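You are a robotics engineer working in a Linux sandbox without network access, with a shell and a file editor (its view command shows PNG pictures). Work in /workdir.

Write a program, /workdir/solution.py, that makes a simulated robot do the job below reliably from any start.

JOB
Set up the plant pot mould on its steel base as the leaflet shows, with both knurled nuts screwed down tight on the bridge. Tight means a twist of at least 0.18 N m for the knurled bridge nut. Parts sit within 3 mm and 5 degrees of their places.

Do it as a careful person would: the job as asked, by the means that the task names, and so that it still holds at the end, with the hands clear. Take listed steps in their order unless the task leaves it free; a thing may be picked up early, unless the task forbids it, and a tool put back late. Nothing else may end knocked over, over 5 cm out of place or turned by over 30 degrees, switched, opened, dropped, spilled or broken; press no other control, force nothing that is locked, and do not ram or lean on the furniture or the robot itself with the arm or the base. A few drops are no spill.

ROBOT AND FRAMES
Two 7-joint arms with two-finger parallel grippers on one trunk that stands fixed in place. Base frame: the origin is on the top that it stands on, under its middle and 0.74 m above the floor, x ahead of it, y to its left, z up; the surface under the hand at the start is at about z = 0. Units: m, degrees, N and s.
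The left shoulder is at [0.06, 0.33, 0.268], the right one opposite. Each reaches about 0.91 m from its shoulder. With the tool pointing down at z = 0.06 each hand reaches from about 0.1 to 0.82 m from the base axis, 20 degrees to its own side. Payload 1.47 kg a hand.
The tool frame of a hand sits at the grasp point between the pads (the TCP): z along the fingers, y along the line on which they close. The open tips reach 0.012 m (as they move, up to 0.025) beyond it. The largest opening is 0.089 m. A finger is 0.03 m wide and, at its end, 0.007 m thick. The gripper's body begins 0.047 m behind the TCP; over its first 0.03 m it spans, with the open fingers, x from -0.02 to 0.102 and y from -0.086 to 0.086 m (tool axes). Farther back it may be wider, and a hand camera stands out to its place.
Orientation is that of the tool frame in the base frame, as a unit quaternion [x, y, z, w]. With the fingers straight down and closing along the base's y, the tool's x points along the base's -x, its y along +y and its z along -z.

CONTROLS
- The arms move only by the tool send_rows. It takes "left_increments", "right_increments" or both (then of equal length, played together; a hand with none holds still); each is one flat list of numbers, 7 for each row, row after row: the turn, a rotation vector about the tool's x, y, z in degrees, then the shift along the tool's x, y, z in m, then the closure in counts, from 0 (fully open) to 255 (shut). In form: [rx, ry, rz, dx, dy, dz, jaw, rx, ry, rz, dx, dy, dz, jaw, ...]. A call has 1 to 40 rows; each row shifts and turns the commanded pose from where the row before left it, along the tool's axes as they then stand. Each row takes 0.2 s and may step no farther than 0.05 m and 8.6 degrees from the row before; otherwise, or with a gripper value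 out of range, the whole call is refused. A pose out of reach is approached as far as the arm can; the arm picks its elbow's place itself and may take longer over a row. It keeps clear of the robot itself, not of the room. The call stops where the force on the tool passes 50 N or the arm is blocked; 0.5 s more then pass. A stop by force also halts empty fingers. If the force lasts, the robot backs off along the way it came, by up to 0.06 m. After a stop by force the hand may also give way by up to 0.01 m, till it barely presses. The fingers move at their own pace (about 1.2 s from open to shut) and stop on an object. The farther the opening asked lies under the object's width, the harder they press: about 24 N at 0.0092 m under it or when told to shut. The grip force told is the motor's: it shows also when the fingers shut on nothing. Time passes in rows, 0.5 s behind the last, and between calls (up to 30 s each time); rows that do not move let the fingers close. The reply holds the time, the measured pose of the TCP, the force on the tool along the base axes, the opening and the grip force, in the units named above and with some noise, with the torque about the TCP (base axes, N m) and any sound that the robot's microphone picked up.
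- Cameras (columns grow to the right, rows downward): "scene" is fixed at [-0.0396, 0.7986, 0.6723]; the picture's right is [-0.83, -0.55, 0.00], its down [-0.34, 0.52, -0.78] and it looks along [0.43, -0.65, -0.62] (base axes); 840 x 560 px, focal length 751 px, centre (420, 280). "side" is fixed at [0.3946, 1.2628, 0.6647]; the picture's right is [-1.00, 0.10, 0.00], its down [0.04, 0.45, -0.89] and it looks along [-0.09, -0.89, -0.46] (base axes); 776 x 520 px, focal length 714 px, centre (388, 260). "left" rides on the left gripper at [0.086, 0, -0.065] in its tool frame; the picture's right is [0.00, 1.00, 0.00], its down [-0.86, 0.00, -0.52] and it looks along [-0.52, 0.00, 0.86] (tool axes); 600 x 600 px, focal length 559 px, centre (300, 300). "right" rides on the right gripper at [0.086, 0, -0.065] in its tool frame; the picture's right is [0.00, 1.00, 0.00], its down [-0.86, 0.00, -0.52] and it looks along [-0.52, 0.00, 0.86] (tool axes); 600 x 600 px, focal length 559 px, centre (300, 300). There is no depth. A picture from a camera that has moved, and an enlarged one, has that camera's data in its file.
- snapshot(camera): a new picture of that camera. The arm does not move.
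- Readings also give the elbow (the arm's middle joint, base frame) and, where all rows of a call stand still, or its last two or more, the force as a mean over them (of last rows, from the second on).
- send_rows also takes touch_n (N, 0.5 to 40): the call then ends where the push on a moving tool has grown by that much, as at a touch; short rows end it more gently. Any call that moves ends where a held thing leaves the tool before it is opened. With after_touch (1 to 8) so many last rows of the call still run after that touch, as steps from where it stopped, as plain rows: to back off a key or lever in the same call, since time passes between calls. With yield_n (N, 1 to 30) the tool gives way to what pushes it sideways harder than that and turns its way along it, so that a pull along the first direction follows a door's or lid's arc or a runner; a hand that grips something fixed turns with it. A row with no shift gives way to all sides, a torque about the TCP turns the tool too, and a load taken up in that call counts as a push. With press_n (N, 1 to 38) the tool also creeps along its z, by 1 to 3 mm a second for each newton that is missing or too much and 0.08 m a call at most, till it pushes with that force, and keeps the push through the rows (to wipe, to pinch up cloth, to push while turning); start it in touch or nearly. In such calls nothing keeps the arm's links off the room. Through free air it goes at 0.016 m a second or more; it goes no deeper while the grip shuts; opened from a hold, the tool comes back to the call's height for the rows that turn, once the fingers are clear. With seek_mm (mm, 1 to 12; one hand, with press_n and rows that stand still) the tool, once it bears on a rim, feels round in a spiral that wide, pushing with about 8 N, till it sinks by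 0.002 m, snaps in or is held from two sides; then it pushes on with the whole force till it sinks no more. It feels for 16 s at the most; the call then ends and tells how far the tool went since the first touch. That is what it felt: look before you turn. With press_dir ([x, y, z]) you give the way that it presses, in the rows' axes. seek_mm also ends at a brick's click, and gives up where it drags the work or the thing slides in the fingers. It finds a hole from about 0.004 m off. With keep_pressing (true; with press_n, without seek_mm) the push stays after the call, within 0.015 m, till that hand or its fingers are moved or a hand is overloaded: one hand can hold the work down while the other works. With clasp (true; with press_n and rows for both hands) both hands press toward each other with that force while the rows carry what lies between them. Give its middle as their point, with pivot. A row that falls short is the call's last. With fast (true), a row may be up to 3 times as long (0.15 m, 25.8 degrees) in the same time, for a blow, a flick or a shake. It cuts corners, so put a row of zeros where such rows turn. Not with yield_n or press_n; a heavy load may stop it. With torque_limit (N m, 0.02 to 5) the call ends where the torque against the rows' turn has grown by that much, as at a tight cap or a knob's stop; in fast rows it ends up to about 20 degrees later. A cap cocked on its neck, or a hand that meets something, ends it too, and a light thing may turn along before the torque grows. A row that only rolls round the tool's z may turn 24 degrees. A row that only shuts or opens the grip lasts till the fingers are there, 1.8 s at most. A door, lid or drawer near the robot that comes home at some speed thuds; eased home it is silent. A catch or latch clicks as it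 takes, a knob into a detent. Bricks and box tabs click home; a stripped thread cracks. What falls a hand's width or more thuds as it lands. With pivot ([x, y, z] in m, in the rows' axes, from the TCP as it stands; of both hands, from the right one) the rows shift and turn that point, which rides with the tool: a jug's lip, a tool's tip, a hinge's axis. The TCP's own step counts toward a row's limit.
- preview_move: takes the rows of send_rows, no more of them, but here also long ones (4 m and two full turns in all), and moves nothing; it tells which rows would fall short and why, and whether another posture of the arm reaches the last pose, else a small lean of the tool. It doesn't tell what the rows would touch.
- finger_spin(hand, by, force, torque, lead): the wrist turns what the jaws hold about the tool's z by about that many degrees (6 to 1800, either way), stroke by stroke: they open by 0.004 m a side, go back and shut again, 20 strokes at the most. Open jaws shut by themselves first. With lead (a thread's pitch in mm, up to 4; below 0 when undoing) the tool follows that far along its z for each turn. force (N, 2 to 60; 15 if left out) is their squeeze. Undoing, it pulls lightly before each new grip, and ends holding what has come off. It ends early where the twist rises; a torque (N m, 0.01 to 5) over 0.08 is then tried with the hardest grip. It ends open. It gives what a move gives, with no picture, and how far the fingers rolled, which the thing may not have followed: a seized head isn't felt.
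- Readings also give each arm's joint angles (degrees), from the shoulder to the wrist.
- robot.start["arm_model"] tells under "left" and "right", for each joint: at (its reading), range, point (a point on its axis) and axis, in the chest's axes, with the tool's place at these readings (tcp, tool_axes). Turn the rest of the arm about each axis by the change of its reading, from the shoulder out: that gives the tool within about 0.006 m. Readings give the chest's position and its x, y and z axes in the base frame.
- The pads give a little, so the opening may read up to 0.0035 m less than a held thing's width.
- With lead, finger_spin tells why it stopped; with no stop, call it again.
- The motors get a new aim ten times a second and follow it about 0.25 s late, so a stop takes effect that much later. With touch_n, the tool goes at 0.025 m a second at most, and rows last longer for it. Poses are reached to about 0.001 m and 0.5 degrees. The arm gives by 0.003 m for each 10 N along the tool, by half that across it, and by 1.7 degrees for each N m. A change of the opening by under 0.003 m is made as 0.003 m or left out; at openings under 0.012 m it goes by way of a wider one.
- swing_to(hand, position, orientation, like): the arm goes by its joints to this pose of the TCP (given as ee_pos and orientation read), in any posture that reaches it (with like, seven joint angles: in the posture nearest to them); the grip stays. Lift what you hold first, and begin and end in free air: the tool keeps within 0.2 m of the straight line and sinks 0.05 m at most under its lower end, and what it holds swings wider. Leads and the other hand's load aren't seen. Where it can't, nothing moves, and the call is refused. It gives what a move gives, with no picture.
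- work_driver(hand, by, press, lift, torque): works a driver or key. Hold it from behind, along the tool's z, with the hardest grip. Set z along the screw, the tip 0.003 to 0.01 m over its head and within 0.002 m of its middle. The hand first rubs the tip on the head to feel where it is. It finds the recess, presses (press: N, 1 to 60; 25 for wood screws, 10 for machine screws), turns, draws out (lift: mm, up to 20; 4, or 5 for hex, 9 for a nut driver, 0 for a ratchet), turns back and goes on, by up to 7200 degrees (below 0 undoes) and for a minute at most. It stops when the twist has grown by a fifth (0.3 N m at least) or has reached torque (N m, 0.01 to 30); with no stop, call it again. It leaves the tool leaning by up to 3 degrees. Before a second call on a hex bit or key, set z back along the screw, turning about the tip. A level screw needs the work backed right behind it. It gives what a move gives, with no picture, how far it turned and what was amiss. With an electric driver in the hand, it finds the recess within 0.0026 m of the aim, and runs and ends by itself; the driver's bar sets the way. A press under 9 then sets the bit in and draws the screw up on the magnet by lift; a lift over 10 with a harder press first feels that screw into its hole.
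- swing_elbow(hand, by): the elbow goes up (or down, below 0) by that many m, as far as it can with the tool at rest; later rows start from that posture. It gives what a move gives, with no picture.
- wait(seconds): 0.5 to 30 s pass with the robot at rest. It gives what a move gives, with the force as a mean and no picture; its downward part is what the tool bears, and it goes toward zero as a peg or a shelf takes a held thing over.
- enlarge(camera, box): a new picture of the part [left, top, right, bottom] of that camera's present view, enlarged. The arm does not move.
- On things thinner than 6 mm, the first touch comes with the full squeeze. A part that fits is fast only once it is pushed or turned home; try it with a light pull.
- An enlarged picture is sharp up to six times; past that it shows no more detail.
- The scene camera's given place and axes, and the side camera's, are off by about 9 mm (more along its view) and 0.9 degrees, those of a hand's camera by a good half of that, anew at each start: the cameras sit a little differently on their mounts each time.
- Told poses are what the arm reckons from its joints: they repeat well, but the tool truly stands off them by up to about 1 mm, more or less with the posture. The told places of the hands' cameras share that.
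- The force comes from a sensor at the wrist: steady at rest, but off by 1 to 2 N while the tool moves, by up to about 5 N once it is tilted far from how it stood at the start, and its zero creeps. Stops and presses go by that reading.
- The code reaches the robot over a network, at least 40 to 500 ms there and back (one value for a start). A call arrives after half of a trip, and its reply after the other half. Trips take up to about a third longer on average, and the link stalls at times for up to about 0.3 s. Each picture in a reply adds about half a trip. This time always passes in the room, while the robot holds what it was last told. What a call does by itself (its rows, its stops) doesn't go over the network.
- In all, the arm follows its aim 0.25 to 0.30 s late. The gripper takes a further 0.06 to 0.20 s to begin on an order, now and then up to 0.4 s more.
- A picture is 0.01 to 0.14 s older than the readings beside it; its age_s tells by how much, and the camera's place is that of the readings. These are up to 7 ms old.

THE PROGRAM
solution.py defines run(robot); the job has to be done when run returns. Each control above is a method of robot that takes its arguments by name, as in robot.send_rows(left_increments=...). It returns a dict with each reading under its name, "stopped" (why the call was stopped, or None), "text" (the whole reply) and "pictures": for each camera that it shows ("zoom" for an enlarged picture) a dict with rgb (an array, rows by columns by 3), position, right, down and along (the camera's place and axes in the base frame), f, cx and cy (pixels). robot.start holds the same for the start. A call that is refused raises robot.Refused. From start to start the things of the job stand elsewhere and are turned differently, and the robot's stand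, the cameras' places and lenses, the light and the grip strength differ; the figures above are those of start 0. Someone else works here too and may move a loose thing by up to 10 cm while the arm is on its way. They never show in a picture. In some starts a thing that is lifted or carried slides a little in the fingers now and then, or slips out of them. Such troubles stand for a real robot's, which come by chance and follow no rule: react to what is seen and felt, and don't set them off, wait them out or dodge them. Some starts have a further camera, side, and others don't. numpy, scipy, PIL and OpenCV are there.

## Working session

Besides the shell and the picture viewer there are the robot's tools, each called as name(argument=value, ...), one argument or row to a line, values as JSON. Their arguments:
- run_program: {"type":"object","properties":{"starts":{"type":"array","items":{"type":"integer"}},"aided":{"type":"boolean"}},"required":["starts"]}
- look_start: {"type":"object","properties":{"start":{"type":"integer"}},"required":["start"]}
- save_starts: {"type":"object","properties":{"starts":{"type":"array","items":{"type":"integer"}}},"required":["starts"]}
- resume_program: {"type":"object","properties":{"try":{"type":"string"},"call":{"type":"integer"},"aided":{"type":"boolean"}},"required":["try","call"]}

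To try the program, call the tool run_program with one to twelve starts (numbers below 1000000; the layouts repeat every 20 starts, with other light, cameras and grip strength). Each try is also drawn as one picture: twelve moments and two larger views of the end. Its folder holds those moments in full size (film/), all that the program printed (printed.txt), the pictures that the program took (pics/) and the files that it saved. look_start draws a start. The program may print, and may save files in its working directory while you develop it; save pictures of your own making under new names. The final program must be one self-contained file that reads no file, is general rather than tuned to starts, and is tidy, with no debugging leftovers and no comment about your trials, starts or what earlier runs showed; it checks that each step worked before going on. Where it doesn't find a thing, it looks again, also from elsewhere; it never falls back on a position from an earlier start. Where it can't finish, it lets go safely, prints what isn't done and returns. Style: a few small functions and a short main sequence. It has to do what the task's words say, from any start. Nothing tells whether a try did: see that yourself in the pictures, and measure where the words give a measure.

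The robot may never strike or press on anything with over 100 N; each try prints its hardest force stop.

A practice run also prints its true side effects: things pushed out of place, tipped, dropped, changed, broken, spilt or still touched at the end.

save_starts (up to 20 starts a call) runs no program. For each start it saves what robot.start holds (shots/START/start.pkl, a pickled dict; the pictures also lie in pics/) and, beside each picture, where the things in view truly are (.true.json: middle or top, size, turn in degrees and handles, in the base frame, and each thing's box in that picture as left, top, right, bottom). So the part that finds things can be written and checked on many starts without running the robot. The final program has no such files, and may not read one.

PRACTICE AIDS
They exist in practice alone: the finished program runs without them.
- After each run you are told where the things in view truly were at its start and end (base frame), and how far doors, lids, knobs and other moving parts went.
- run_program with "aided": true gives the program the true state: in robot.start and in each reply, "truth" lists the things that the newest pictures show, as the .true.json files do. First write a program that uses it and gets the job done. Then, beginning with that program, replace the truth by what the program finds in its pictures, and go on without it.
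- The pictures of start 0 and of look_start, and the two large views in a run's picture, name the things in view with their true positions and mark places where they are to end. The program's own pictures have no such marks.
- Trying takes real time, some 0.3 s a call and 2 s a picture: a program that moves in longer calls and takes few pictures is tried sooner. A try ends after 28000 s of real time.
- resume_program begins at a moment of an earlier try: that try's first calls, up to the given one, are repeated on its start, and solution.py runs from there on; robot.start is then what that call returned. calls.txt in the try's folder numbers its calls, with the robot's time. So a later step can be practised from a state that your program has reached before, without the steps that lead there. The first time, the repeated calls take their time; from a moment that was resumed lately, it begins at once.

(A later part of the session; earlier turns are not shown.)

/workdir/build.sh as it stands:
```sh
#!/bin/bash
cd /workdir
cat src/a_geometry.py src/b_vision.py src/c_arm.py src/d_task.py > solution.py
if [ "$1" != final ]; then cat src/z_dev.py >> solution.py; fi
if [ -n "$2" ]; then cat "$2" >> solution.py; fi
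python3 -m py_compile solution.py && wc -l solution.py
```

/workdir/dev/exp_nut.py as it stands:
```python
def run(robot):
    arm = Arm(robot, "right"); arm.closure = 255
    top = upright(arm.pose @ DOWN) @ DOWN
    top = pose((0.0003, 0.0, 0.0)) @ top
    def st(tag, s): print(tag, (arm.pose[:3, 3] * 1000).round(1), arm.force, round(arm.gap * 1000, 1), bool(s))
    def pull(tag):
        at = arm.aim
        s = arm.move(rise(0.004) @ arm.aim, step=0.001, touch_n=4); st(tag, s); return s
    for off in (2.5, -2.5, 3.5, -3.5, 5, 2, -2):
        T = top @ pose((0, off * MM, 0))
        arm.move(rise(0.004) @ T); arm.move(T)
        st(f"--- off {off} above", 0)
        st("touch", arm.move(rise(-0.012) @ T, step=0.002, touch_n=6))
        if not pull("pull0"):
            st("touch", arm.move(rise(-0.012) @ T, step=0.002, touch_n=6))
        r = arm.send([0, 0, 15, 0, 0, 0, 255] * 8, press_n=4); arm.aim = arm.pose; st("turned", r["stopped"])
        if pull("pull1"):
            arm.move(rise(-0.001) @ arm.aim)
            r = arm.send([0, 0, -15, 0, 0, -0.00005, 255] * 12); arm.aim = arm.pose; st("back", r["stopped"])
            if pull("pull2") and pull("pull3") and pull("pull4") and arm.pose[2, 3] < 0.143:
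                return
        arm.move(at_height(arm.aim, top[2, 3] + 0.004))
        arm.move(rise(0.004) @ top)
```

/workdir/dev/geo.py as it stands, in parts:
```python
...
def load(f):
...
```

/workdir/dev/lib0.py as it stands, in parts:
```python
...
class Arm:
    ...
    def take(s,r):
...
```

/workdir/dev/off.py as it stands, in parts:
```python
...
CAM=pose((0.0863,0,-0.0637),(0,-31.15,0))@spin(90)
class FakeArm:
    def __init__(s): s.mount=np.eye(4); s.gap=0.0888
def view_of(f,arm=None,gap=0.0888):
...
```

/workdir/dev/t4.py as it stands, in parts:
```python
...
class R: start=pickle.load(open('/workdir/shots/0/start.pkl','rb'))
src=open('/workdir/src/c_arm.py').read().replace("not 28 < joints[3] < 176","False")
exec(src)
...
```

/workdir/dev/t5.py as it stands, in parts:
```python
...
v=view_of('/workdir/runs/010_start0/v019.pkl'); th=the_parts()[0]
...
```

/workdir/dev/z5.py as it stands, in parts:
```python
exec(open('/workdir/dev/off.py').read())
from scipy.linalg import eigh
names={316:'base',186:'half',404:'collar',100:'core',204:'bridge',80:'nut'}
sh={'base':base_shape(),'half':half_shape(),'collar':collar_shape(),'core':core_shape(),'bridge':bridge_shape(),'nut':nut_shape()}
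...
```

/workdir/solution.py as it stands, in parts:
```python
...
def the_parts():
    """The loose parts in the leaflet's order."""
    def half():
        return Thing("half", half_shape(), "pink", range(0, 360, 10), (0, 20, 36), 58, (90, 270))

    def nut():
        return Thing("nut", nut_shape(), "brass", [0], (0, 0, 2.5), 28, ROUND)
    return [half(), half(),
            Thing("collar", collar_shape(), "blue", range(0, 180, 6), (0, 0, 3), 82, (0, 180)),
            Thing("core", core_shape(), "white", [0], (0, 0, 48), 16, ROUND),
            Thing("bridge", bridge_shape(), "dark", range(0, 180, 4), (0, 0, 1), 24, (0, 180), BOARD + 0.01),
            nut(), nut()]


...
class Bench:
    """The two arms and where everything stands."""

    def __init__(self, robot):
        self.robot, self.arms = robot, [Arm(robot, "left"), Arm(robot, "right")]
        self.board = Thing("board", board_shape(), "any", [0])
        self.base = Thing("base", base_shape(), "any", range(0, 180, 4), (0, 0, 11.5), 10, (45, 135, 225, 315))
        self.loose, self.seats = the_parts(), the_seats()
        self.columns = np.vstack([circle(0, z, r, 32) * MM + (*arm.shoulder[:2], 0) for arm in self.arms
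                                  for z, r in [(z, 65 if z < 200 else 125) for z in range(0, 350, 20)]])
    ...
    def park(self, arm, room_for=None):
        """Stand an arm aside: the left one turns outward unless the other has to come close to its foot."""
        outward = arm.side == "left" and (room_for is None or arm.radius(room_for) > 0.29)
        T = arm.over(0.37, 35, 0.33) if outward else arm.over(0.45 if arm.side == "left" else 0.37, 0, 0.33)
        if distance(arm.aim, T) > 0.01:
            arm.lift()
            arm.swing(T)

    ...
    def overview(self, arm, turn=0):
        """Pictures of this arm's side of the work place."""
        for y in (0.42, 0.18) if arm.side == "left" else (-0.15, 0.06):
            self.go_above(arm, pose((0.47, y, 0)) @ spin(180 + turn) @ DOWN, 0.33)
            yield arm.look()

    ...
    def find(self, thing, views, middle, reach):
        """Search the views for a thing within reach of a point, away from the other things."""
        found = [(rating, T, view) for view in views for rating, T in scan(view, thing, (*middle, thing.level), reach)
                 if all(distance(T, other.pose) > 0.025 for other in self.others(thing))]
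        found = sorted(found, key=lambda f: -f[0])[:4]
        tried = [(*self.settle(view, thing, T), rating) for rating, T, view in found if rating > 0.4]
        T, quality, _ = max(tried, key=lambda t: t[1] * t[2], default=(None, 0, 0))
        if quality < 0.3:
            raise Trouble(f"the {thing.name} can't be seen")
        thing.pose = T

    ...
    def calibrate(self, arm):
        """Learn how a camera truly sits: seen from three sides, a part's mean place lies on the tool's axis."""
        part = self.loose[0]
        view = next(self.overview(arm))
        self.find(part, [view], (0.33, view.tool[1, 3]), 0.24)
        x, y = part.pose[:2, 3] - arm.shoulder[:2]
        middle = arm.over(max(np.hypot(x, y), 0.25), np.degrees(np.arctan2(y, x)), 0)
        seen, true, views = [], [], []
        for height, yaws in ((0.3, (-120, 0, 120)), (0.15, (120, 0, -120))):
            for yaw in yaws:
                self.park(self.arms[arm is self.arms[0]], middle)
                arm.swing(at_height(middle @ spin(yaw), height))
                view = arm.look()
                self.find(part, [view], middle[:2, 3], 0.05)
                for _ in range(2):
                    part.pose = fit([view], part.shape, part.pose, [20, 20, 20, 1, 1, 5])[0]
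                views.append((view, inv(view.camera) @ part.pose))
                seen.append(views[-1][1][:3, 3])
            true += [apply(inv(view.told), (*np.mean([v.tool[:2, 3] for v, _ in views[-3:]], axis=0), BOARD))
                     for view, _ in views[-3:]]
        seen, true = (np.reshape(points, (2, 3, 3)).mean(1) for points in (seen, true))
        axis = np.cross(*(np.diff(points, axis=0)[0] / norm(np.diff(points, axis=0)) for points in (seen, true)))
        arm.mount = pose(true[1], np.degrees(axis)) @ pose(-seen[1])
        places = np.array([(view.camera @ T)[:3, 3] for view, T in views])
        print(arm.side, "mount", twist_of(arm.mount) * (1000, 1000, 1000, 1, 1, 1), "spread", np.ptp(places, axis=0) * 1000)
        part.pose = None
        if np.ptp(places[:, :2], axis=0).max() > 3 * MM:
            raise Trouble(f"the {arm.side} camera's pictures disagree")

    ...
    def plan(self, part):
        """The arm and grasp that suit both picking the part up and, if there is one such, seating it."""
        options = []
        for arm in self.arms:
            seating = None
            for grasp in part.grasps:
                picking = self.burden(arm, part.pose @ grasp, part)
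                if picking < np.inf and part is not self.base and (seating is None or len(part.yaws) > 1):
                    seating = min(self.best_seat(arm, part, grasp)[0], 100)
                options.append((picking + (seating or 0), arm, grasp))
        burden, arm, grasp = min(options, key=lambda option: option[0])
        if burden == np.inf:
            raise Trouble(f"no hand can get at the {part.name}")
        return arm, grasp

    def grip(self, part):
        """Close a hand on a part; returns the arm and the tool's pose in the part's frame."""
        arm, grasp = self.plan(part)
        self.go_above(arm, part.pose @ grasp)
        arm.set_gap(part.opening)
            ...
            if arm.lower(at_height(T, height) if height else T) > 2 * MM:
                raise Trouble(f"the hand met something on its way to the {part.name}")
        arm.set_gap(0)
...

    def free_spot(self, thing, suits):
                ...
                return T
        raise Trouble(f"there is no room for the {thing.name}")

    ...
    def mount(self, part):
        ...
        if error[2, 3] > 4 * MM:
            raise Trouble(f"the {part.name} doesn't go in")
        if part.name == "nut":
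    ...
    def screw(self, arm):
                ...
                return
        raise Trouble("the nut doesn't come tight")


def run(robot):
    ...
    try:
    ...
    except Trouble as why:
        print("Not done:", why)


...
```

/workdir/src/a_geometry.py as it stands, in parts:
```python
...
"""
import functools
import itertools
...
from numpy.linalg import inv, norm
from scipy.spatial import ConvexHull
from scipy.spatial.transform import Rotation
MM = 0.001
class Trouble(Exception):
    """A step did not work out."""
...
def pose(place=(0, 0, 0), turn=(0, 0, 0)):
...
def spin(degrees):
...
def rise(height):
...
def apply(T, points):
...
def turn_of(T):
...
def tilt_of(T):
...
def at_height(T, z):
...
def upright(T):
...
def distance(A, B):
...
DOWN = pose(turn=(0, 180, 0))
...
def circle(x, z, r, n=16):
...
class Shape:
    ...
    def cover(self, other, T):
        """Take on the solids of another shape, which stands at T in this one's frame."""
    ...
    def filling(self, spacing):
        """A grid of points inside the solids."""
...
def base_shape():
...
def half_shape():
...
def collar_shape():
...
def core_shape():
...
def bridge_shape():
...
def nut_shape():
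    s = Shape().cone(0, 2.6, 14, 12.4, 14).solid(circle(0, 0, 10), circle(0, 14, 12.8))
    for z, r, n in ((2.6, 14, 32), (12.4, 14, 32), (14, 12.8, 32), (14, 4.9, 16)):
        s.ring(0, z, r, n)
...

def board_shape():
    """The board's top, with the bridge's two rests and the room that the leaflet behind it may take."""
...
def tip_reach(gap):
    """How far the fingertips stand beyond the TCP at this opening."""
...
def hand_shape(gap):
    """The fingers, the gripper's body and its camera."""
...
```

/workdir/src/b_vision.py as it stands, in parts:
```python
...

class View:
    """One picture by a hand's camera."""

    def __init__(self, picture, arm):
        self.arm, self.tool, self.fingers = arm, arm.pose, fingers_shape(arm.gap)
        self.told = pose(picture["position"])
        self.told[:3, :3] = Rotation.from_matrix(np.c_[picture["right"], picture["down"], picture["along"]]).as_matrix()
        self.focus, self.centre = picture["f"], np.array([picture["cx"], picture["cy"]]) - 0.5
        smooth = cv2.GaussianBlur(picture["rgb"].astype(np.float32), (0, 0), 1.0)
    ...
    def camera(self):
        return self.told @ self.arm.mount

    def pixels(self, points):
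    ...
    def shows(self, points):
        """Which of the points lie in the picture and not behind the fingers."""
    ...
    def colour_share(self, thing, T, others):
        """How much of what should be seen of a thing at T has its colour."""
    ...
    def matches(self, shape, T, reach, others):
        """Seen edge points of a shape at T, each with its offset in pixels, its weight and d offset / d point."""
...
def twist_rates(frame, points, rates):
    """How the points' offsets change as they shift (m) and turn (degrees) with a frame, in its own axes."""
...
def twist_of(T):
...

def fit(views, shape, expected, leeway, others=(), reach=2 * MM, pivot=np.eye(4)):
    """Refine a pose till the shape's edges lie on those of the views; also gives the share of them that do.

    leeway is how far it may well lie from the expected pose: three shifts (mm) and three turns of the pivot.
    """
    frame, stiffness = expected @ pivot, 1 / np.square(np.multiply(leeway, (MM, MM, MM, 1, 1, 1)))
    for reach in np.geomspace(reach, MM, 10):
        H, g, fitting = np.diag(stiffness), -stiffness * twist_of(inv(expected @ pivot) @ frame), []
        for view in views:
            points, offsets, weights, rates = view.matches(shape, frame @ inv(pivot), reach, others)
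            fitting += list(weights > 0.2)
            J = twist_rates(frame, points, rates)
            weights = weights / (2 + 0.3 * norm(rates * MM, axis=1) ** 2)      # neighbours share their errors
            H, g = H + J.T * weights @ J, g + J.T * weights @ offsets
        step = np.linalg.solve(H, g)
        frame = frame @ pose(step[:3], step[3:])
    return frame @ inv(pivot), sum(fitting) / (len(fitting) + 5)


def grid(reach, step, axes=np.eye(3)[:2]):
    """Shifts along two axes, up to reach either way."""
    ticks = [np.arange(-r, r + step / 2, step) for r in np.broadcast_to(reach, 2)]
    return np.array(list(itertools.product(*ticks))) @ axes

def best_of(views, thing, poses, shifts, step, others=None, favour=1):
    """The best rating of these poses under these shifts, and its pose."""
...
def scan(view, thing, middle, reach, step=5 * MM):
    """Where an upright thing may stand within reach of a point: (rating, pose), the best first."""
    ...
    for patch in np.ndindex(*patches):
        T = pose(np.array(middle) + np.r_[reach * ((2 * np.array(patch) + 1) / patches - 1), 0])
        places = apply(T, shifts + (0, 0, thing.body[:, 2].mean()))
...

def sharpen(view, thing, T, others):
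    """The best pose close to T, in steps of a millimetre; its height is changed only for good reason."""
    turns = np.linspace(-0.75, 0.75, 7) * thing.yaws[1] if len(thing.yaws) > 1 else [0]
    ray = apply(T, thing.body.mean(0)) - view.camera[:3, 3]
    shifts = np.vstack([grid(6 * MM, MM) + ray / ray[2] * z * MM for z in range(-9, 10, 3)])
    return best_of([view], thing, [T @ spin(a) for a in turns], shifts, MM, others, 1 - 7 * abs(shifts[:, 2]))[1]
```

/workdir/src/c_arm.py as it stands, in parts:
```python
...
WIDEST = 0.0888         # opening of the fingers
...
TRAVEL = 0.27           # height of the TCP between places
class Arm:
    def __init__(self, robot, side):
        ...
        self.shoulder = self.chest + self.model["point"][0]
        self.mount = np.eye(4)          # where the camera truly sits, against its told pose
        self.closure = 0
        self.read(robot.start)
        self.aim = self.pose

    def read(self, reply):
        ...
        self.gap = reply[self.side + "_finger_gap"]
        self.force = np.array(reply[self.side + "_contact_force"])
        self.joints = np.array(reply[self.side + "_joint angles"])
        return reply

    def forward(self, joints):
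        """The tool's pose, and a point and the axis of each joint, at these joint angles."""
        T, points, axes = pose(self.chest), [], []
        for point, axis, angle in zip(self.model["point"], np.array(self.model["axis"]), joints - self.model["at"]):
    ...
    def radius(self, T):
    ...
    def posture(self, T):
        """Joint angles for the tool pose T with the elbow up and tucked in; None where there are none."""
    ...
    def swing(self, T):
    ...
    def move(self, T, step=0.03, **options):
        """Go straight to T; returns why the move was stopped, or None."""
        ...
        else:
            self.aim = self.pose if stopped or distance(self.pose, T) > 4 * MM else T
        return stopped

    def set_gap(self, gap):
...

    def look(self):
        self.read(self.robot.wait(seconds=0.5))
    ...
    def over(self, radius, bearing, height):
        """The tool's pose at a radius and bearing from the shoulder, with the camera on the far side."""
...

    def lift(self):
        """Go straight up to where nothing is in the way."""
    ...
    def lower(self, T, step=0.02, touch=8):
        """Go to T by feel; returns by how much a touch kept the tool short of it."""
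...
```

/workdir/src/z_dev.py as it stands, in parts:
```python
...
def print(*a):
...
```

```bash
cd /workdir && cp -r src dev/src_012 && python3 - <<'E'
p='src/a_geometry.py'; s=open(p).read()
s=s.replace("((2.6, 14, 32), (12.4, 14, 32), (14, 12.8, 32), (14, 4.9, 16))","((2.6, 14, 32), (12.4, 14, 32), (14, 12.8, 16), (13.3, 4.2, 16))")
s=s.replace("from scipy.spatial import ConvexHull","from scipy.linalg import eigh\nfrom scipy.spatial import ConvexHull")
open(p,'w').write(s)

p='src/b_vision.py'; s=open(p).read()
s=s.replace('''        self.told = pose(picture["position"])
        self.told[:3, :3] = Rotation.from_matrix(np.c_[picture["right"], picture["down"], picture["along"]]).as_matrix()
''','''        self.frame = pose(arm.pose[:3, 3])      # the camera's told axes, at the TCP
        self.frame[:3, :3] = axes_of(picture)
''')
s=s.replace("return self.told @ self.arm.mount","return self.frame @ self.arm.mount")
s=s.replace('''class View:
''','''def axes_of(picture):
    return Rotation.from_matrix(np.c_[picture["right"], picture["down"], picture["along"]]).as_matrix()


class View:
''')
old=s[s.index('def fit(views'):s.index('def grid(')]
new='''def fit(views, shape, expected, leeway, others=(), reach=2 * MM, pivot=np.eye(4)):
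    """Refine a pose till the shape's edges lie on those of the views.

    leeway is how far it may well lie from the expected pose: three shifts (mm) and three turns of the pivot.
    Also gives the share of the edges that agree, in the direction in which the fewest do.
    """
    frame, stiffness = expected @ pivot, 1 / np.square(np.multiply(leeway, (MM, MM, MM, 1, 1, 1)))
    for reach in np.geomspace(reach, MM, 10):
        H, g = np.diag(stiffness), -stiffness * twist_of(inv(expected @ pivot) @ frame)
        agreeing, seen = np.eye(2), 2 * np.eye(2)
        for view in views:
            points, offsets, weights, rates = view.matches(shape, frame @ inv(pivot), reach, others)
            across = rates[:, :2] / norm(rates[:, :2], axis=1, keepdims=True).clip(1e-9)
            agreeing, seen = agreeing + across.T * (weights > 0.2) @ across, seen + across.T @ across
            J = twist_rates(frame, points, rates)
            weights = weights / (2 + 0.3 * norm(rates * MM, axis=1) ** 2)      # neighbours share their errors
            H, g = H + J.T * weights @ J, g + J.T * weights @ offsets
        step = np.linalg.solve(H, g)
        frame = frame @ pose(step[:3], step[3:])
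    return frame @ inv(pivot), eigh(agreeing, seen)[0][0]


'''
s=s.replace(old,new)
old=s[s.index('def sharpen('):]
new='''def sharpen(view, thing, T, others):
    """The best pose close to T, in steps of a millimetre, at one of the heights at which the thing may rest."""
    turns = np.linspace(-0.75, 0.75, 7) * thing.yaws.step if len(thing.yaws) > 1 else [0]
    ray = apply(T, thing.body.mean(0)) - view.camera[:3, 3]
    options = []
    for level in thing.levels:
        if abs(level - T[2, 3]) < 0.022:
            poses = [pose(ray / ray[2] * (level - T[2, 3])) @ upright(T) @ spin(a) for a in turns]
            rating, best = best_of([view], thing, poses, grid(6 * MM, MM), MM, others)
            options.append((rating * (1 if level == thing.levels[0] else 0.93), best))
    return max(options, key=lambda option: option[0], default=(0, T))[1]


def settle(view, thing, T, others):
    """How well the thing suits the view near T, and its pose there."""
    resting = at_height(upright(T), min(thing.levels, key=lambda level: abs(level - T[2, 3])))
    still = fit([view], thing.shape, resting, [0.5, 0.5, 0.5, 0.1, 0.1, 0.3], others)
    moved = fit([view], thing.shape, sharpen(view, thing, T, others), [3, 3, 0.7, 0.7, 0.7, 3], others)
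    T, share = still if still[1] > moved[1] - 0.05 else moved
    return share * view.colour_share(thing, T, others), T


def in_hand(view, part, grasp):
    """How a held part lies in the fingers, in which it may have slid or swung: the tool's pose in its frame."""
    swings = [view.tool @ pose((0, 0, 0.015), (0, a, 0)) @ rise(-0.015) @ inv(grasp) for a in range(-24, 25, 3)]
    slides = grid(0.012, MM, view.tool[:3, [0, 2]].T)
    favour = 1 - 0.004 * abs(np.arange(-24, 25, 3))[:, None] - 5 * norm(slides, axis=1)
    slid = best_of([view], part, swings, slides, MM, (), favour)[1]
    still = fit([view], part.shape, view.tool @ inv(grasp), [0.7, 0.5, 0.4, 0.3, 0.5, 0.3], (), pivot=grasp)
    moved = fit([view], part.shape, slid, [2, 0.5, 2, 0.3, 3, 0.3], (), pivot=grasp)
    T, share = still if still[1] > moved[1] - 0.05 else moved
    if share < 0.3:
        raise Trouble(f"the {part.name} can't be made out in the fingers")
    return inv(T) @ view.tool
'''
s=s.replace(old,new)
s=s.replace("T = pose(np.array(middle) + np.r_[reach * ((2 * np.array(patch) + 1) / patches - 1), 0])","T = pose((*middle + reach * ((2 * np.array(patch) + 1) / patches - 1), thing.levels[0]))")
open(p,'w').write(s)

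p='src/c_arm.py'; s=open(p).read()
s=s.replace('''        self.mount = np.eye(4)          # where the camera truly sits, against its told pose
        self.closure = 0
        self.read(robot.start)
        self.aim = self.pose
''','''        self.load, self.grasp = None, None      # the part held, and the tool's pose in its frame
        self.closure, self.calibrated = 0, False
        self.read(robot.start)
        self.aim = self.pose
        picture = robot.start["pictures"][side]
        self.mount = pose((picture["position"] - self.pose[:3, 3]) @ axes_of(picture))      # the camera's, in a view's frame
''')
s=s.replace('''        self.joints = np.array(reply[self.side + "_joint angles"])
        return reply
''','''        self.joints = np.array(reply[self.side + "_joint angles"])
        if self.load and self.gap < self.load.width - 4 * MM:
            lost, self.load, self.aim = self.load, None, self.pose
            raise Trouble(f"the {lost.name} isn't in the fingers")
        return reply
''')
s=s.replace('''        self.force = np.array(reply[self.side + "_contact_force"])
''','')
s=s.replace('''            self.aim = self.pose if stopped or distance(self.pose, T) > 4 * MM else T
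''','''            self.aim = self.pose if stopped or "press_n" in options or distance(self.pose, T) > 4 * MM else T
''')
s=s.replace('''    def look(self):''','''    def take(self, part, grasp):
        self.load, self.grasp, part.pose = part, grasp, None
        self.set_gap(0)
        if self.gap > part.width + 4 * MM:
            self.load = None
            raise Trouble(f"the fingers sit askew on the {part.name}")

    def release(self):
        """Let go and rise clear of what was held."""
        if self.load:
            self.load.pose, self.load = self.pose @ inv(self.grasp), None
        if self.closure == 255:
            self.set_gap(self.gap + 14 * MM)
        self.move(rise(0.04) @ self.aim, step=0.008)

    def look(self):''')
s=s.replace('''    def lift(self):''','''    def facing(self, T, nearest=0.0):
        """The same for the place of T, or as near to it as that radius allows."""
        x, y = T[:2, 3] - self.shoulder[:2]
        return self.over(max(np.hypot(x, y), nearest), np.degrees(np.arctan2(y, x)), T[2, 3])

    def lift(self):''')
open(p,'w').write(s)
E
cat > src/d_task.py <<'E'


# ---------------------------------------------------------------- the parts

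BOARD = 0.009           # the board's thickness
THREAD = 0.007          # how far a nut goes down its stud
ROUND = range(0, 360, 30)


def seat(x, z, yaws):
    """A place on the base, as all the poses that are the same to its part."""
    return [pose((x * MM, 0, z * MM)) @ spin(yaw) for yaw in yaws]


SEATS = {"half": [seat(0, 10, [0]), seat(0, 10, [180])], "collar": [seat(0, 44, (0, 180))],
         "core": [seat(0, 22, ROUND)], "bridge": [seat(0, 88, (0, 180))],
         "nut": [seat(75, 100, ROUND), seat(-75, 100, ROUND)]}

# The offsets from its seat (mm) at which a part's aim is checked on its way in.
WAY_IN = {"half": [(0, 4, 64), (0, 3, 8)], "collar": [(0, 0, 30)], "core": [(0, 0, 50), (0, 0, 14)],
          "bridge": [(0, 30, 60), (0, 0, 27)], "nut": [(0, 0, 32), (0, 0, 14)]}


class Thing:
    """What a thing looks like and how it is held: the fingertips' place and gap (mm), and the hand's yaws."""

    def __init__(self, name, shape, colour, yaws, spot=(0, 0, 0), width=30, holds=(), levels=(BOARD, 0)):
        self.name, self.shape, self.colour, self.yaws = name, shape, colour, yaws
        self.width, self.pose = width * MM, None
        self.levels = list(levels) + [BOARD + seats[0][2, 3] for seats in SEATS.get(name, ())[:1]]
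        self.grasps = [pose(np.array(spot) * MM) @ rise(tip_reach(self.width)) @ spin(yaw) @ DOWN for yaw in holds]
        self.opening = min(self.width + 14 * MM, WIDEST)
        body = shape.filling(8 * MM)
        self.body = body[::len(body) // 30 + 1]
        self.cloud = np.r_[shape.corners, shape.filling(15 * MM if len(body) > 5000 else 5 * MM)]


def the_parts():
    """The loose parts in the leaflet's order."""
    def half():
        return Thing("half", half_shape(), "pink", range(0, 360, 10), (0, 20, 36), 58, (90, 270))

    def nut():
        return Thing("nut", nut_shape(), "brass", range(1), (0, 0, 2.5), 28, ROUND, (BOARD, 0, BOARD + 0.1 + THREAD))
    return [half(), half(),
            Thing("collar", collar_shape(), "blue", range(0, 180, 6), (0, 0, 3), 82, (0, 180)),
            Thing("core", core_shape(), "white", range(1), (0, 0, 48), 16, ROUND),
            Thing("bridge", bridge_shape(), "dark", range(0, 180, 4), (0, 0, 1), 24, (0, 180), (BOARD + 0.01, BOARD, 0)),
            nut(), nut()]


# ---------------------------------------------------------------- the work place

class Bench:
    """The two arms and where everything stands."""

    def __init__(self, robot):
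        self.arms = [Arm(robot, "left"), Arm(robot, "right")]
        self.board = Thing("board", board_shape(), "any", range(1))
        self.base = Thing("base", base_shape(), "any", range(0, 180, 4), (0, 0, 11.5), 10, range(45, 360, 90), [BOARD])
        self.loose, self.seats = the_parts(), {name: list(seats) for name, seats in SEATS.items()}
        self.glances = itertools.cycle((0, 40, -40))
        self.robot_body = np.vstack([circle(0, z, r, 32) * MM + (*foot, 0) for z in range(0, 350, 20) for foot, r in
                                     [(arm.shoulder[:2], 65 if z < 200 else 125) for arm in self.arms] + [((0, 0), 45)]])

    def others(self, thing):
        return [t for t in [self.base] + self.loose if t is not thing and t.pose is not None]

    def obstacles(self, thing):
        return np.vstack([apply(t.pose, t.cloud) for t in self.others(thing) + [self.board]] + [self.robot_body])

    def handy(self, T, spare=0.0):
        """Whether T lies well on the board and within the reach of both hands."""
        return T[0, 3] > self.board.pose[0, 3] - 0.125 + spare and all(
            0.255 + spare < arm.radius(T) < 0.61 - spare for arm in self.arms)

    def free_spot(self, thing, T, suits):
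        """The spot on the board nearest to T that suits and leaves the thing room; a handy one if there is any."""
        obstacles = self.obstacles(thing)
        spots = [pose(apply(self.board.pose, shift) - T[:3, 3]) @ upright(T) for shift in grid((0.12, 0.3), 0.01)]
        for spot in sorted(spots, key=lambda spot: distance(spot, T) + (not self.handy(spot, 0.01))):
            if thing.shape.gaps(apply(inv(spot), obstacles)).min() > 0.012 and suits(spot):
                return spot
        raise Trouble(f"there is no room for the {thing.name}")

    def park(self, arm, room_for=None):
        """Stand an arm aside: the left one turns outward unless the other has to come close to its foot."""
        outward = arm.side == "left" and (room_for is None or arm.radius(room_for) > 0.29)
        T = arm.over(0.37, 35, 0.33) if outward else arm.over(0.45 if arm.side == "left" else 0.37, 0, 0.33)
        if distance(arm.aim, T) > 0.01:
            arm.lift()
            arm.swing(T)

    def go_above(self, arm, T, height=TRAVEL):
        self.park(self.arms[arm is self.arms[0]], T)
        arm.lift()
        arm.swing(at_height(T, height))

    def burden(self, arm, T, thing, rolls=(0,)):
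        """How awkward it is to hold a thing at the tool pose T and roll it; infinite where it can't be done."""
        joints = arm.posture(T) if 0.21 < arm.radius(T) < 0.675 else None
        if joints is None or joints[6] + max(rolls) > 172 or arm.posture(at_height(T, TRAVEL)) is None:
            return np.inf
        around = apply(inv(T), self.obstacles(thing))
        around = around[norm(around[:, :2], axis=1) < 0.13]
        room = min(hand_shape(thing.opening).gaps(apply(spin(-roll), around)).min(initial=1) for roll in rolls)
        squeeze = np.inf if room < MM else 4 * max(0, 1 - room / 0.012)
        return ((arm.radius(T) - 0.42) / 0.2) ** 2 + (joints[6] / 140) ** 4 + squeeze

    def best_seat(self, arm, part, grasp):
        """The least awkward free seat for a part held like this: (burden, pose on the base)."""
        rolls = (0, 45, 90) if part.name == "nut" else (0,)
        return min(((self.burden(arm, self.base.pose @ T @ grasp, part, rolls), T)
                    for seats in self.seats[part.name] for T in seats), key=lambda option: option[0])

    def nearest_seat(self, part):
        """The number of the free seat that a part lies nearest to, that seat, and the part's pose in it."""
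        return min(((n, T, inv(self.base.pose @ T) @ part.pose) for n, seats in enumerate(self.seats[part.name])
                    for T in seats), key=lambda option: norm(option[2] - np.eye(4)))


# ---------------------------------------------------------------- finding things

def overview(bench, arm, turn=0):
    """Pictures of this arm's side of the work place."""
    for y in (0.42, 0.18) if arm.side == "left" else (-0.15, 0.06):
        bench.go_above(arm, pose((0.47, y, 0)) @ spin(180 + turn) @ DOWN, 0.33)
        yield arm.look()


def find(bench, thing, views, middle, reach, guesses=()):
    """Search the views for a thing within reach of a point, away from the other things, and at the guessed poses."""
    others = bench.others(thing)
    found = [(rating, T, view) for view in views for rating, T in scan(view, thing, middle, reach)
             if rating > 0.4 and all(distance(T, other.pose) > 0.025 for other in others)]
    found = sorted(found, key=lambda f: -f[0])[:4]
    found += [(0.6, T, view) for T in guesses for view in views if view.shows(apply(T, thing.body)).all()]
    tried = [(*settle(view, thing, T, others), rating) for rating, T, view in found]
    quality, T, _ = max(tried, key=lambda t: t[0] * t[2], default=(0, None, 0))
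    if quality < 0.3:
        raise Trouble(f"the {thing.name} can't be seen")
    thing.pose = T


def locate(bench, view, thing, *hiding):
    """Bring a thing's pose up to date."""
    quality, T = settle(view, thing, thing.pose, bench.others(thing) + list(hiding))
    if quality < 0.33:
        raise Trouble(f"the {thing.name} isn't where it was")
    thing.pose = T


def calibrate(bench, arm):
    """Learn how a camera truly sits: seen from three sides, a part's mean place lies on the tool's axis."""
    part = the_parts()[0]
    view = next(overview(bench, arm, next(bench.glances)))
    find(bench, part, [view], np.array((0.33, view.tool[1, 3])), 0.24)
    middle = arm.facing(part.pose, 0.25)
    seen, true, views = [], [], []
    for height, yaws in ((0.3, (-120, 0, 120)), (0.15, (120, 0, -120))):
        for yaw in yaws:
            bench.park(bench.arms[arm is bench.arms[0]], middle)
            arm.swing(at_height(middle @ spin(yaw), height))
            view = arm.look()
            find(bench, part, [view], middle[:2, 3], 0.05)
            for _ in range(2):
                part.pose = fit([view], part.shape, part.pose, [20, 20, 20, 1, 1, 5])[0]
            views.append(view)
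            seen.append((inv(view.camera) @ part.pose)[:3, 3])
        centre = (*np.mean([view.tool[:2, 3] for view in views[-3:]], axis=0), BOARD)
        true += [apply(inv(view.frame), centre) for view in views[-3:]]
    seen_means, true_means = (np.reshape(points, (2, 3, 3)).mean(1) for points in (seen, true))
    axis = np.cross(*((far - near) / norm(far - near) for far, near in (seen_means, true_means)))
    mount = pose(true_means[1], np.degrees(axis)) @ pose(-seen_means[1])
    places = np.array([apply(view.frame @ mount, point) for view, point in zip(views, seen)])
    if np.ptp(places[:, :2], axis=0).max() > 2.5 * MM:
        raise Trouble(f"the {arm.side} camera's pictures disagree")
    arm.mount, arm.calibrated = mount, True


def survey(bench):
    """Find the board, the base and all loose parts but a held one."""
    turn = next(bench.glances)
    views = [view for arm in bench.arms for view in overview(bench, arm, turn)]
    board, base = bench.board, bench.base
    if board.pose is None:
        poses = [pose((0.35, 0.1, BOARD)) @ spin(a) for a in range(-6, 7, 2)]
        T = best_of(views, board, poses, grid((0.08, 0.2), 0.008), 0.008)[1]
        board.pose = fit(views, board.shape, T, [10, 10, 1, 0.1, 0.1, 2], reach=8 * MM)[0]
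    things = [thing for thing in [base] + bench.loose if all(thing is not arm.load for arm in bench.arms)]
    last = [thing.pose for thing in things]
    for thing in things[1:]:
        thing.pose = None
    for thing, T in zip(things, last):
        guesses = [base.pose @ seats[0] for seats in bench.seats[thing.name]] if thing is bench.loose[0] else []
        guesses += [T] if T is not None and T[2, 3] > 2 * BOARD else []
        find(bench, thing, views, board.pose[:2, 3], np.array([0.19, 0.42]), guesses)
    yaw = round(turn_of(upright(base.pose))[2])
    base.yaws = range(yaw - 40, yaw + 41, 4)      # its two ends must not be mixed up later on


# ---------------------------------------------------------------- handling the parts

def choose_grasp(bench, part):
    """The arm and grasp that suit both picking a part up and, if there is one such, seating it."""
    options = []
    for arm in bench.arms:
        seating = None
        for grasp in part.grasps:
            picking = bench.burden(arm, part.pose @ grasp, part)
            if picking < np.inf and part is not bench.base and (seating is None or len(part.yaws) > 1):
                seating = min(bench.best_seat(arm, part, grasp)[0], 100)
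            options.append((picking + (seating or 0), arm, grasp))
    burden, arm, grasp = min(options, key=lambda option: option[0])
    if burden == np.inf:
        raise Trouble(f"no hand can get at the {part.name}")
    return arm, grasp


def reach_for(bench, part, arm, grasp):
    """Bring the open fingers round a part, looking at it on the way."""
    bench.go_above(arm, part.pose @ grasp)
    arm.set_gap(part.opening)
    for height in (apply(part.pose, part.shape.corners)[:, 2].max() + 0.035, None):
        locate(bench, arm.look(), part)
        T = upright(part.pose) @ grasp
        if arm.lower(at_height(T, height) if height else T) > 2 * MM:
            raise Trouble(f"the hand met something on its way to the {part.name}")


def put_down(bench, arm):
    """Stand the held part on the board."""
    part, grasp = arm.load, arm.grasp
    spot = bench.free_spot(part, arm.pose @ inv(grasp), lambda T: bench.burden(arm, T @ grasp, part) < 4)
    bench.go_above(arm, spot @ grasp)
    arm.lower(spot @ rise(-6 * MM) @ grasp, touch=5)
    arm.release()
    part.pose = spot


def draw_base_near(bench):
    """Slide the empty base by its pin to where it stands flat on the board and both hands reach it."""
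    base, obstacles = bench.base, bench.obstacles(bench.base)

    def open_way(T):
        steps = np.linspace(T[:3, 3], base.pose[:3, 3], 8)
        gaps = [base.shape.gaps(apply(inv(pose(p - T[:3, 3]) @ T), obstacles)).min() for p in steps]
        return min(gaps) > min(0.005, gaps[-1] - MM)
    goal = bench.free_spot(base, base.pose, open_way)
    arm, grasp = choose_grasp(bench, base)
    reach_for(bench, base, arm, grasp)
    arm.set_gap(0)
    arm.move(pose((*(goal - base.pose)[:2, 3], 0)) @ arm.aim, step=0.005)
    arm.release()


def take_aim(bench, arm):
    """See how the held part lies in the fingers and where the base is."""
    view, held = arm.look(), copy.copy(arm.load)
    arm.grasp = in_hand(view, held, arm.grasp)
    held.pose = view.tool @ inv(arm.grasp)
    locate(bench, view, bench.base, held)


def thread_catches(arm):
    """Give the held nut a first turn under a light push; tells whether it then holds against a pull."""
    arm.move(arm.aim @ inv(arm.grasp) @ spin(-90) @ arm.grasp, press_n=4)
    start = arm.pose
    arm.move(rise(5 * MM) @ arm.aim, step=MM, touch_n=5)
    return distance(start, arm.pose) < 2 * MM


def insert(bench, arm, nudge):
    """One try at bringing the held part into a seat, aiming off by the nudge (mm); tells whether it went in."""
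    part = arm.load
    burden, seat = bench.best_seat(arm, part, arm.grasp)
    if burden == np.inf:
        raise Trouble(f"the {part.name} has to be taken another way")

    def tool_at(offset):
        return bench.base.pose @ seat @ pose(np.array(offset) * MM) @ arm.grasp
    bench.go_above(arm, tool_at((0, 0, 0)))
    for offset in WAY_IN[part.name]:
        take_aim(bench, arm)
        if arm.lower(tool_at(offset)):
            return False
    take_aim(bench, arm)
    arm.lower(tool_at((*nudge, offset[2] - 2)))
    arm.lower(tool_at((*nudge, -5)), step=0.002, touch=6)
    if part.name == "nut":
        return thread_catches(arm)
    return (arm.pose - tool_at((0, 0, 0)))[2, 3] < 2.5 * MM


def carry_over(bench, part):
    """Pick a part up and leave it in a seat; returns the arm."""
    arm, grasp = choose_grasp(bench, part)
    reach_for(bench, part, arm, grasp)
    arm.take(part, grasp)
    if not any(insert(bench, arm, nudge) for nudge in ((0, 0), (0, 0), (1.5, 0), (-1.5, 0), (0, 1.5), (0, -1.5))):
        raise Trouble(f"the {part.name} doesn't go in")
    arm.release()
    return arm


def screw_down(bench, nut):
    """Spin a started nut down till it is tight; returns the arm."""
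    holds = [(arm, arm.facing(nut.pose @ nut.grasps[0])) for arm in bench.arms]
    arm, T = min(holds, key=lambda hold: bench.burden(*hold, nut, (0, 45, 90, 135)))
    reach_for(bench, nut, arm, inv(upright(nut.pose)) @ T)
    for _ in range(3):
        reply = arm.read(arm.robot.finger_spin(hand=arm.side, by=1200, force=15, torque=0.3, lead=1.25))
        arm.aim, arm.closure = arm.pose, round(255 * (1 - nut.opening / WIDEST))
        if "rose to the torque" in reply["text"]:
            arm.release()
            nut.pose = at_height(nut.pose, nut.levels[-1])
            return arm
        if reply["stopped"]:
            break
    raise Trouble("the nut doesn't come tight")


def mount(bench, part):
    """Put a part in its place on the base, and see that it sits there."""
    if part.name != "nut" or distance(bench.nearest_seat(part)[2], np.eye(4)) > THREAD + 4 * MM:
        arm = carry_over(bench, part)
    if part.name == "nut":
        arm = screw_down(bench, part)
    view = arm.look()
    locate(bench, view, bench.base)
    locate(bench, view, part)
    number, seat, error = bench.nearest_seat(part)
    if distance(error, np.eye(4)) > 2.5 * MM or tilt_of(error) > 4:
        raise Trouble(f"the {part.name} doesn't sit right")
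    bench.base.shape.cover(part.shape, seat)
    bench.base.cloud = np.r_[bench.base.cloud, apply(seat, part.cloud)]
    bench.loose.remove(part)
    del bench.seats[part.name][number]


def free_hands(bench):
    """Stand a held part on the board and open both hands, well above the work."""
    for arm in bench.arms:
        if arm.load:
            put_down(bench, arm)
        elif arm.closure == 255:
            arm.release()
        arm.lift()
        arm.set_gap(WIDEST)


def get_ready(bench):
    """From any state: empty hands, known cameras, everything found, and the base at a good place."""
    for arm in bench.arms:
        if arm.closure == 255 and not arm.load:
            arm.release()
    for arm in bench.arms:
        if not arm.calibrated:
            calibrate(bench, arm)
    survey(bench)
    if len(bench.seats["half"]) == 2 and not bench.handy(bench.base.pose):
        draw_base_near(bench)
        survey(bench)
    for arm in bench.arms:
        if arm.load:
            put_down(bench, arm)


def run(robot):
    bench = Bench(robot)
    for _ in range(12):
        try:
            get_ready(bench)
            while bench.loose:
                mount(bench, bench.loose[0])
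            break
        except Trouble as why:
            print(f"Looking again: {why}.")
    try:
        free_hands(bench)
        for arm in bench.arms:
            bench.park(arm)
    except Trouble as why:
        print(f"The hands aren't clear: {why}.")
    print("Not done: " + ", ".join(part.name for part in bench.loose) if bench.loose else "The mould is set up.")
E
sed -i 's/^import functools/import copy\nimport functools/' src/a_geometry.py; ls dev; cat dev/t_survey.py 2>/dev/null | head -50
```

```text
a.png
b.png
dims.py
dims2.py
exp_nut.py
fixL.npy
geo.py
lib0.py
m0.png
m1.png
mont.py
o1.txt
o2.txt
off.py
src_012
t1.py
t2.py
t3.py
t4.py
t5.py
v1.py
z1.py
z2.py
z3.py
z4.py
z5.py
```

```bash
cd /workdir && sed -i 's/^import copy\n//' src/a_geometry.py && python3 - <<'E'
p='src/a_geometry.py'; s=open(p).read(); s=s.replace("import copy\n",""); open(p,'w').write(s)
p='src/b_vision.py'; s=open(p).read()
s=s.replace("def in_hand(view, part, grasp):","def in_hand(view, part, grasp, others):")
s=s.replace("slides, MM, (), favour)","slides, MM, others, favour)").replace("0.3], (), pivot=grasp)","0.3], others, pivot=grasp)")
open(p,'w').write(s)

p='src/c_arm.py'; s=open(p).read()
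s=s.replace('''            lost, self.load, self.aim = self.load, None, self.pose
            raise''','''            lost, self.load, self.aim = self.load, None, self.pose
            self.release()
            raise''')
s=s.replace('''        self.load, self.grasp, part.pose = part, grasp, None
        self.set_gap(0)
        if self.gap > part.width + 4 * MM:
            self.load = None
''','''        self.load, self.grasp = part, grasp
        self.set_gap(0)
        if self.gap > part.width + 4 * MM:
            self.release()
''')
open(p,'w').write(s)

p='src/d_task.py'; s=open(p).read()
s=s.replace("        self.glances = itertools.cycle((0, 40, -40))\n","")
old=s[s.index('def overview('):s.index('def calibrate(')]
new='''def overview(bench, arm, turn):
    """Pictures of this arm's side of the work place."""
    for y in (0.42, 0.18) if arm.side == "left" else (-0.15, 0.06):
        bench.go_above(arm, pose((0.47, y, 0)) @ spin(180 + turn) @ DOWN, 0.33)
        if arm.closure and not arm.load:
            arm.set_gap(WIDEST)
        yield arm.look()


def find(bench, thing, views, middle, reach, guesses=()):
    """Search the views for a thing within reach of a point and at the guessed poses; tells whether it is there."""
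    others = bench.others(thing)
    found = [(rating, T, view) for view in views for rating, T in scan(view, thing, middle, reach)
             if rating > 0.4 and all(distance(T, other.pose) > 0.025 for other in others)]
    found = sorted(found, key=lambda f: -f[0])[:4]
    found += [(0.6, T, view) for T in guesses for view in views if view.shows(apply(T, thing.body)).all()]
    tried = [(*settle(view, thing, T, others), rating) for rating, T, view in found]
    quality, T, _ = max(tried, key=lambda t: t[0] * t[2], default=(0, None, 0))
    if quality > CLEAR:
        thing.pose = T
    return quality > CLEAR


def locate(bench, view, thing):
    """Bring a thing's pose up to date."""
    quality, T = settle(view, thing, thing.pose, bench.others(thing))
    if quality < CLEAR:
        raise Trouble(f"the {thing.name} isn't where it was")
    thing.pose = T


'''
s=s.replace(old,new)
s=s.replace('''    view = next(overview(bench, arm, next(bench.glances)))
    find(bench, part, [view], np.array((0.33, view.tool[1, 3])), 0.24)
''','''    if not any(find(bench, part, [view], np.array((0.33, view.tool[1, 3])), 0.24)
               for turn in GLANCES for view in overview(bench, arm, turn)):
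        raise Trouble(f"the {arm.side} camera sees no mould half")
''')
s=s.replace('''            find(bench, part, [view], middle[:2, 3], 0.05)
''','''            if not find(bench, part, [view], middle[:2, 3], 0.05):
                raise Trouble("the half isn't where it was")
''')
old=s[s.index('def survey('):s.index('# ---------------------------------------------------------------- handling')]
new='''def survey(bench):
    """Find the board, the base and all loose parts but a held one; looks again from elsewhere where need be."""
    rounds = ([view for arm in bench.arms for view in overview(bench, arm, turn)] for turn in GLANCES)
    views, board, base = next(rounds), bench.board, bench.base
    if board.pose is None:
        poses = [pose((0.35, 0.1, BOARD)) @ spin(a) for a in range(-6, 7, 2)]
        T = best_of(views, board, poses, grid((0.08, 0.2), 0.008), 0.008)[1]
        board.pose = fit(views, board.shape, T, [10, 10, 1, 0.1, 0.1, 2], reach=8 * MM)[0]
    for part in bench.loose:
        part.pose = None
    for thing in [base] + [part for part in bench.loose if all(part is not arm.load for arm in bench.arms)]:
        guesses = [base.pose @ seats[0] for seats in bench.seats[thing.name]] if thing is bench.loose[0] else []
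        reach = np.array([0.19, 0.42])
        while not find(bench, thing, views, board.pose[:2, 3], reach, guesses):
            more, reach = next(rounds, None), reach + 0.05
            if not more:
                raise Trouble(f"the {thing.name} can't be seen")
            views += more
    yaw = round(turn_of(upright(base.pose))[2])
    base.yaws = range(yaw - 40, yaw + 41, 4)      # its two ends must not be mixed up later on


'''
s=s.replace(old,new)
s=s.replace('''# ---------------------------------------------------------------- finding things
''','''# ---------------------------------------------------------------- finding things

CLEAR = 0.33            # a thing counts as seen where it suits a view this well
GLANCES = (0, 40, -40)  # turns of the hand for one look at the work place after another

''')
s=s.replace('''    view, held = arm.look(), copy.copy(arm.load)
    arm.grasp = in_hand(view, held, arm.grasp)
    held.pose = view.tool @ inv(arm.grasp)
    locate(bench, view, bench.base, held)
''','''    view = arm.look()
    arm.grasp = in_hand(view, arm.load, arm.grasp, [bench.base])
    arm.load.pose = view.tool @ inv(arm.grasp)
    locate(bench, view, bench.base)
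''')
s=s.replace("        arm.aim, arm.closure = arm.pose, round(255 * (1 - nut.opening / WIDEST))\n","        arm.aim = arm.pose\n")
old=s[s.index('def free_hands('):]
new='''def empty_hands(bench):
    for arm in bench.arms:
        if arm.load:
            put_down(bench, arm)


def get_ready(bench):
    """From any state: the cameras known, everything found, the hands empty and the base at a good place."""
    for arm in bench.arms:
        if not arm.calibrated:
            calibrate(bench, arm)
    survey(bench)
    empty_hands(bench)
    if len(bench.seats["half"]) == 2 and not bench.handy(bench.base.pose):
        draw_base_near(bench)
        survey(bench)


def run(robot):
    bench = Bench(robot)
    for _ in range(12):
        try:
            get_ready(bench)
            while bench.loose:
                mount(bench, bench.loose[0])
            break
        except Trouble as why:
            print(f"Looking again: {why}.")
    try:
        empty_hands(bench)
        for arm in bench.arms:
            bench.park(arm)
    except Trouble as why:
        print(f"The hands aren't clear: {why}.")
    print("Not done: " + ", ".join(part.name for part in bench.loose) if bench.loose else "The mould is set up.")
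'''
s=s.replace(old,new)
open(p,'w').write(s)
E
cat > src/z_dev.py <<'E'


# ---- dev logging
import pickle as _pk, time as _time, functools as _ft
np.set_printoptions(precision=2, suppress=True, linewidth=200)
_LOG = open("log.txt", "w")
_state = {"n": 0, "clock": 0, "t0": _time.time(), "calls": 0}
_print = print
def _log(*a):
    _print(f"[{_state['clock']:.0f}s {_time.time() - _state['t0']:.0f}r]", *a, file=_LOG, flush=True)
def print(*a):
    _log("## SAY", *a)
    _print(f"[{_state['clock']:.0f}s]", *a)
_K = np.array([1000, 1000, 1000, 1, 1, 1])
def _f(T):
    u = upright(T)
    return f"{(T[:3, 3] * 1000).round(1)} yaw {turn_of(u)[2]:.1f} tilt {turn_of(T @ inv(u))[:2].round(2)}"
_vi = View.__init__
def _vinit(self, picture, arm):
    _vi(self, picture, arm); _state["n"] += 1; self.n = _state["n"]; self.rgb = picture["rgb"]; self.im = self.rgb[:, :, ::-1].copy(); self.k = 0
    _log(f"view {self.n} {arm.side} tool {_f(arm.pose @ DOWN)} gap {arm.gap * 1000:.1f}")
    _pk.dump(dict(picture={k: v for k, v in picture.items() if k != "rgb"}, png=cv2.imencode(".png", self.im)[1], tool=arm.pose, gap=arm.gap, side=arm.side, mount=arm.mount), open(f"v{self.n:03d}.pkl", "wb"))
    cv2.imwrite(f"v{self.n:03d}.jpg", self.im)
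View.__init__ = _vinit
_FITS = []
def _mark(v, thing, T, others, **more):
    P, off, w, _ = v.matches(thing.shape, T, MM, others)
    col = [(0, 255, 0), (0, 255, 255), (255, 255, 0), (255, 0, 255)][v.k % 4]; v.k += 1
    for u, wi in zip(v.pixels(P), w):
        cv2.circle(v.im, tuple((u * 16).round().astype(int)), 20, col if wi > 0.2 else (0, 0, 255), -1, cv2.LINE_AA, 4)
    cv2.imwrite(f"v{v.n:03d}.jpg", v.im)
    _FITS.append(dict(view=v.n, name=thing.name, T=T, others=[(o.name, o.pose) for o in others], solids=len(thing.shape.solids), **more))
    _pk.dump(_FITS, open("fits.pkl", "wb"))
_fit = fit
def fit(views, shape, expected, leeway, others=(), reach=2 * MM, pivot=np.eye(4)):
    T, share = _fit(views, shape, expected, leeway, others, reach, pivot)
    _log(f"      fit v{views[-1].n} {_f(T)} share {share:.2f} moved {twist_of(inv(expected) @ T) * _K}")
    return T, share
_settle = settle
def settle(view, thing, T, others):
    q, U = _settle(view, thing, T, others)
    _log(f"   settle v{view.n} {thing.name} q {q:.2f} {_f(U)} by {(twist_of(inv(T) @ U) * _K).round(1)}")
    if q > 0.25: _mark(view, thing, U, others, expected=T, q=q)
    return q, U
_find = find
def find(bench, thing, *a):
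    r = _find(bench, thing, *a)
    _log("#  find", thing.name, _f(thing.pose) if r else "NOT FOUND")
    return r
_in_hand = in_hand
def in_hand(view, part, grasp, others):
    g = _in_hand(view, part, grasp, others)
    _log("#  hold", f"v{view.n}", part.name, (twist_of(g @ inv(_state.get("nominal", grasp))) * _K).round(1), "in tool", (twist_of(inv(g) @ _state.get("nominal", grasp)) * _K).round(1))
    _mark(view, part, view.tool @ inv(g), others, expected=view.tool @ inv(grasp), held=True)
    return g
_take = Arm.take
def _tk(self, part, grasp):
    _state["nominal"] = grasp; _log("## take", part.name, self.side); _take(self, part, grasp)
Arm.take = _tk
_insert = insert
def insert(bench, arm, nudge):
    r = _insert(bench, arm, nudge)
    arm.load.pose = arm.pose @ inv(arm.grasp)
    _log("## in", arm.load.name, r, nudge, (twist_of(bench.nearest_seat(arm.load)[2]) * _K).round(1))
    if not r: _print("insert failed", arm.load.name, nudge)
    return r
_ns = Bench.nearest_seat
def _nsw(self, part):
    r = _ns(self, part)
    if distance(r[2], np.eye(4)) < 0.02: _log("#  seat error", part.name, (twist_of(r[2]) * _K).round(1))
    return r
Bench.nearest_seat = _nsw
_cal = calibrate
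def calibrate(bench, arm):
    m = arm.mount; _cal(bench, arm); _log("## mount", arm.side, (twist_of(inv(m) @ arm.mount) * _K).round(2))
_read = Arm.read
def _rd(self, reply):
    _state["clock"] = reply["clock"]; s = self.side
    T = pose(reply[s + "_ee_pos"]); T[:3, :3] = Rotation.from_quat(reply[s + "_orientation"]).as_matrix()
    extra = [l for l in reply["text"].splitlines() if not l.startswith(("clock", "left_", "right_", "chest")) and "joints allow" not in l]
    _log(f"  {s} at {_f(T @ DOWN)} F {np.array(reply[s + '_contact_force'])} gap {reply[s + '_finger_gap'] * 1000:.1f} J7 {reply[s + '_joint angles'][6]:.0f} {str(extra)[:300] if extra else ''}")
    return _read(self, reply)
Arm.read = _rd
E
python3 - <<'E'
p='/workdir/dev/off.py'; s=open(p).read()
s=s.replace("def __init__(s): s.mount=np.eye(4); s.gap=0.0888","def __init__(s): s.mount=pose(CAM[:3,3]@CAM[:3,:3]); s.gap=0.0888")
open(p,'w').write(s)
E
./build.sh; cat dev/t5.py | head -40; ls runs/007_start0/pics
```

```text
1081 solution.py
from off import *
v=view_of('/workdir/runs/010_start0/v019.pkl'); th=the_parts()[0]
T0=pose((.2955,-.079,.009))@spin(74.7)
S=sharpen(v,th,T0,[]); print(show(S))
tiles=[]
for T in (S,T0@pose((0,0,0))):
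    F,q=fit([v],th.shape,T,[3*MM,3*MM,1.5*MM,.5,.5,3]); print(show(F),q); tiles.append(draw(v,th.shape,F,6,crop=900))
ray=apply(T0,th.body.mean(0))-v.camera[:3,3]
for z in range(-9,10,3):
    r,T=best_of([v],th,[T0],grid(6*MM,MM)+ray/ray[2]*z*MM,MM,[]); print(z,r,show(T),fit([v],th.shape,T,[3*MM,3*MM,1.5*MM,.5,.5,3])[1])
sheet(tiles,2)
000_left.json
000_left.png
000_right.json
000_right.png
000_scene.json
000_scene.png
000_side.json
000_side.png
002_left.json
002_left.png
005_right.json
005_right.png
007_right.json
007_right.png
011_left.json
011_left.png
```

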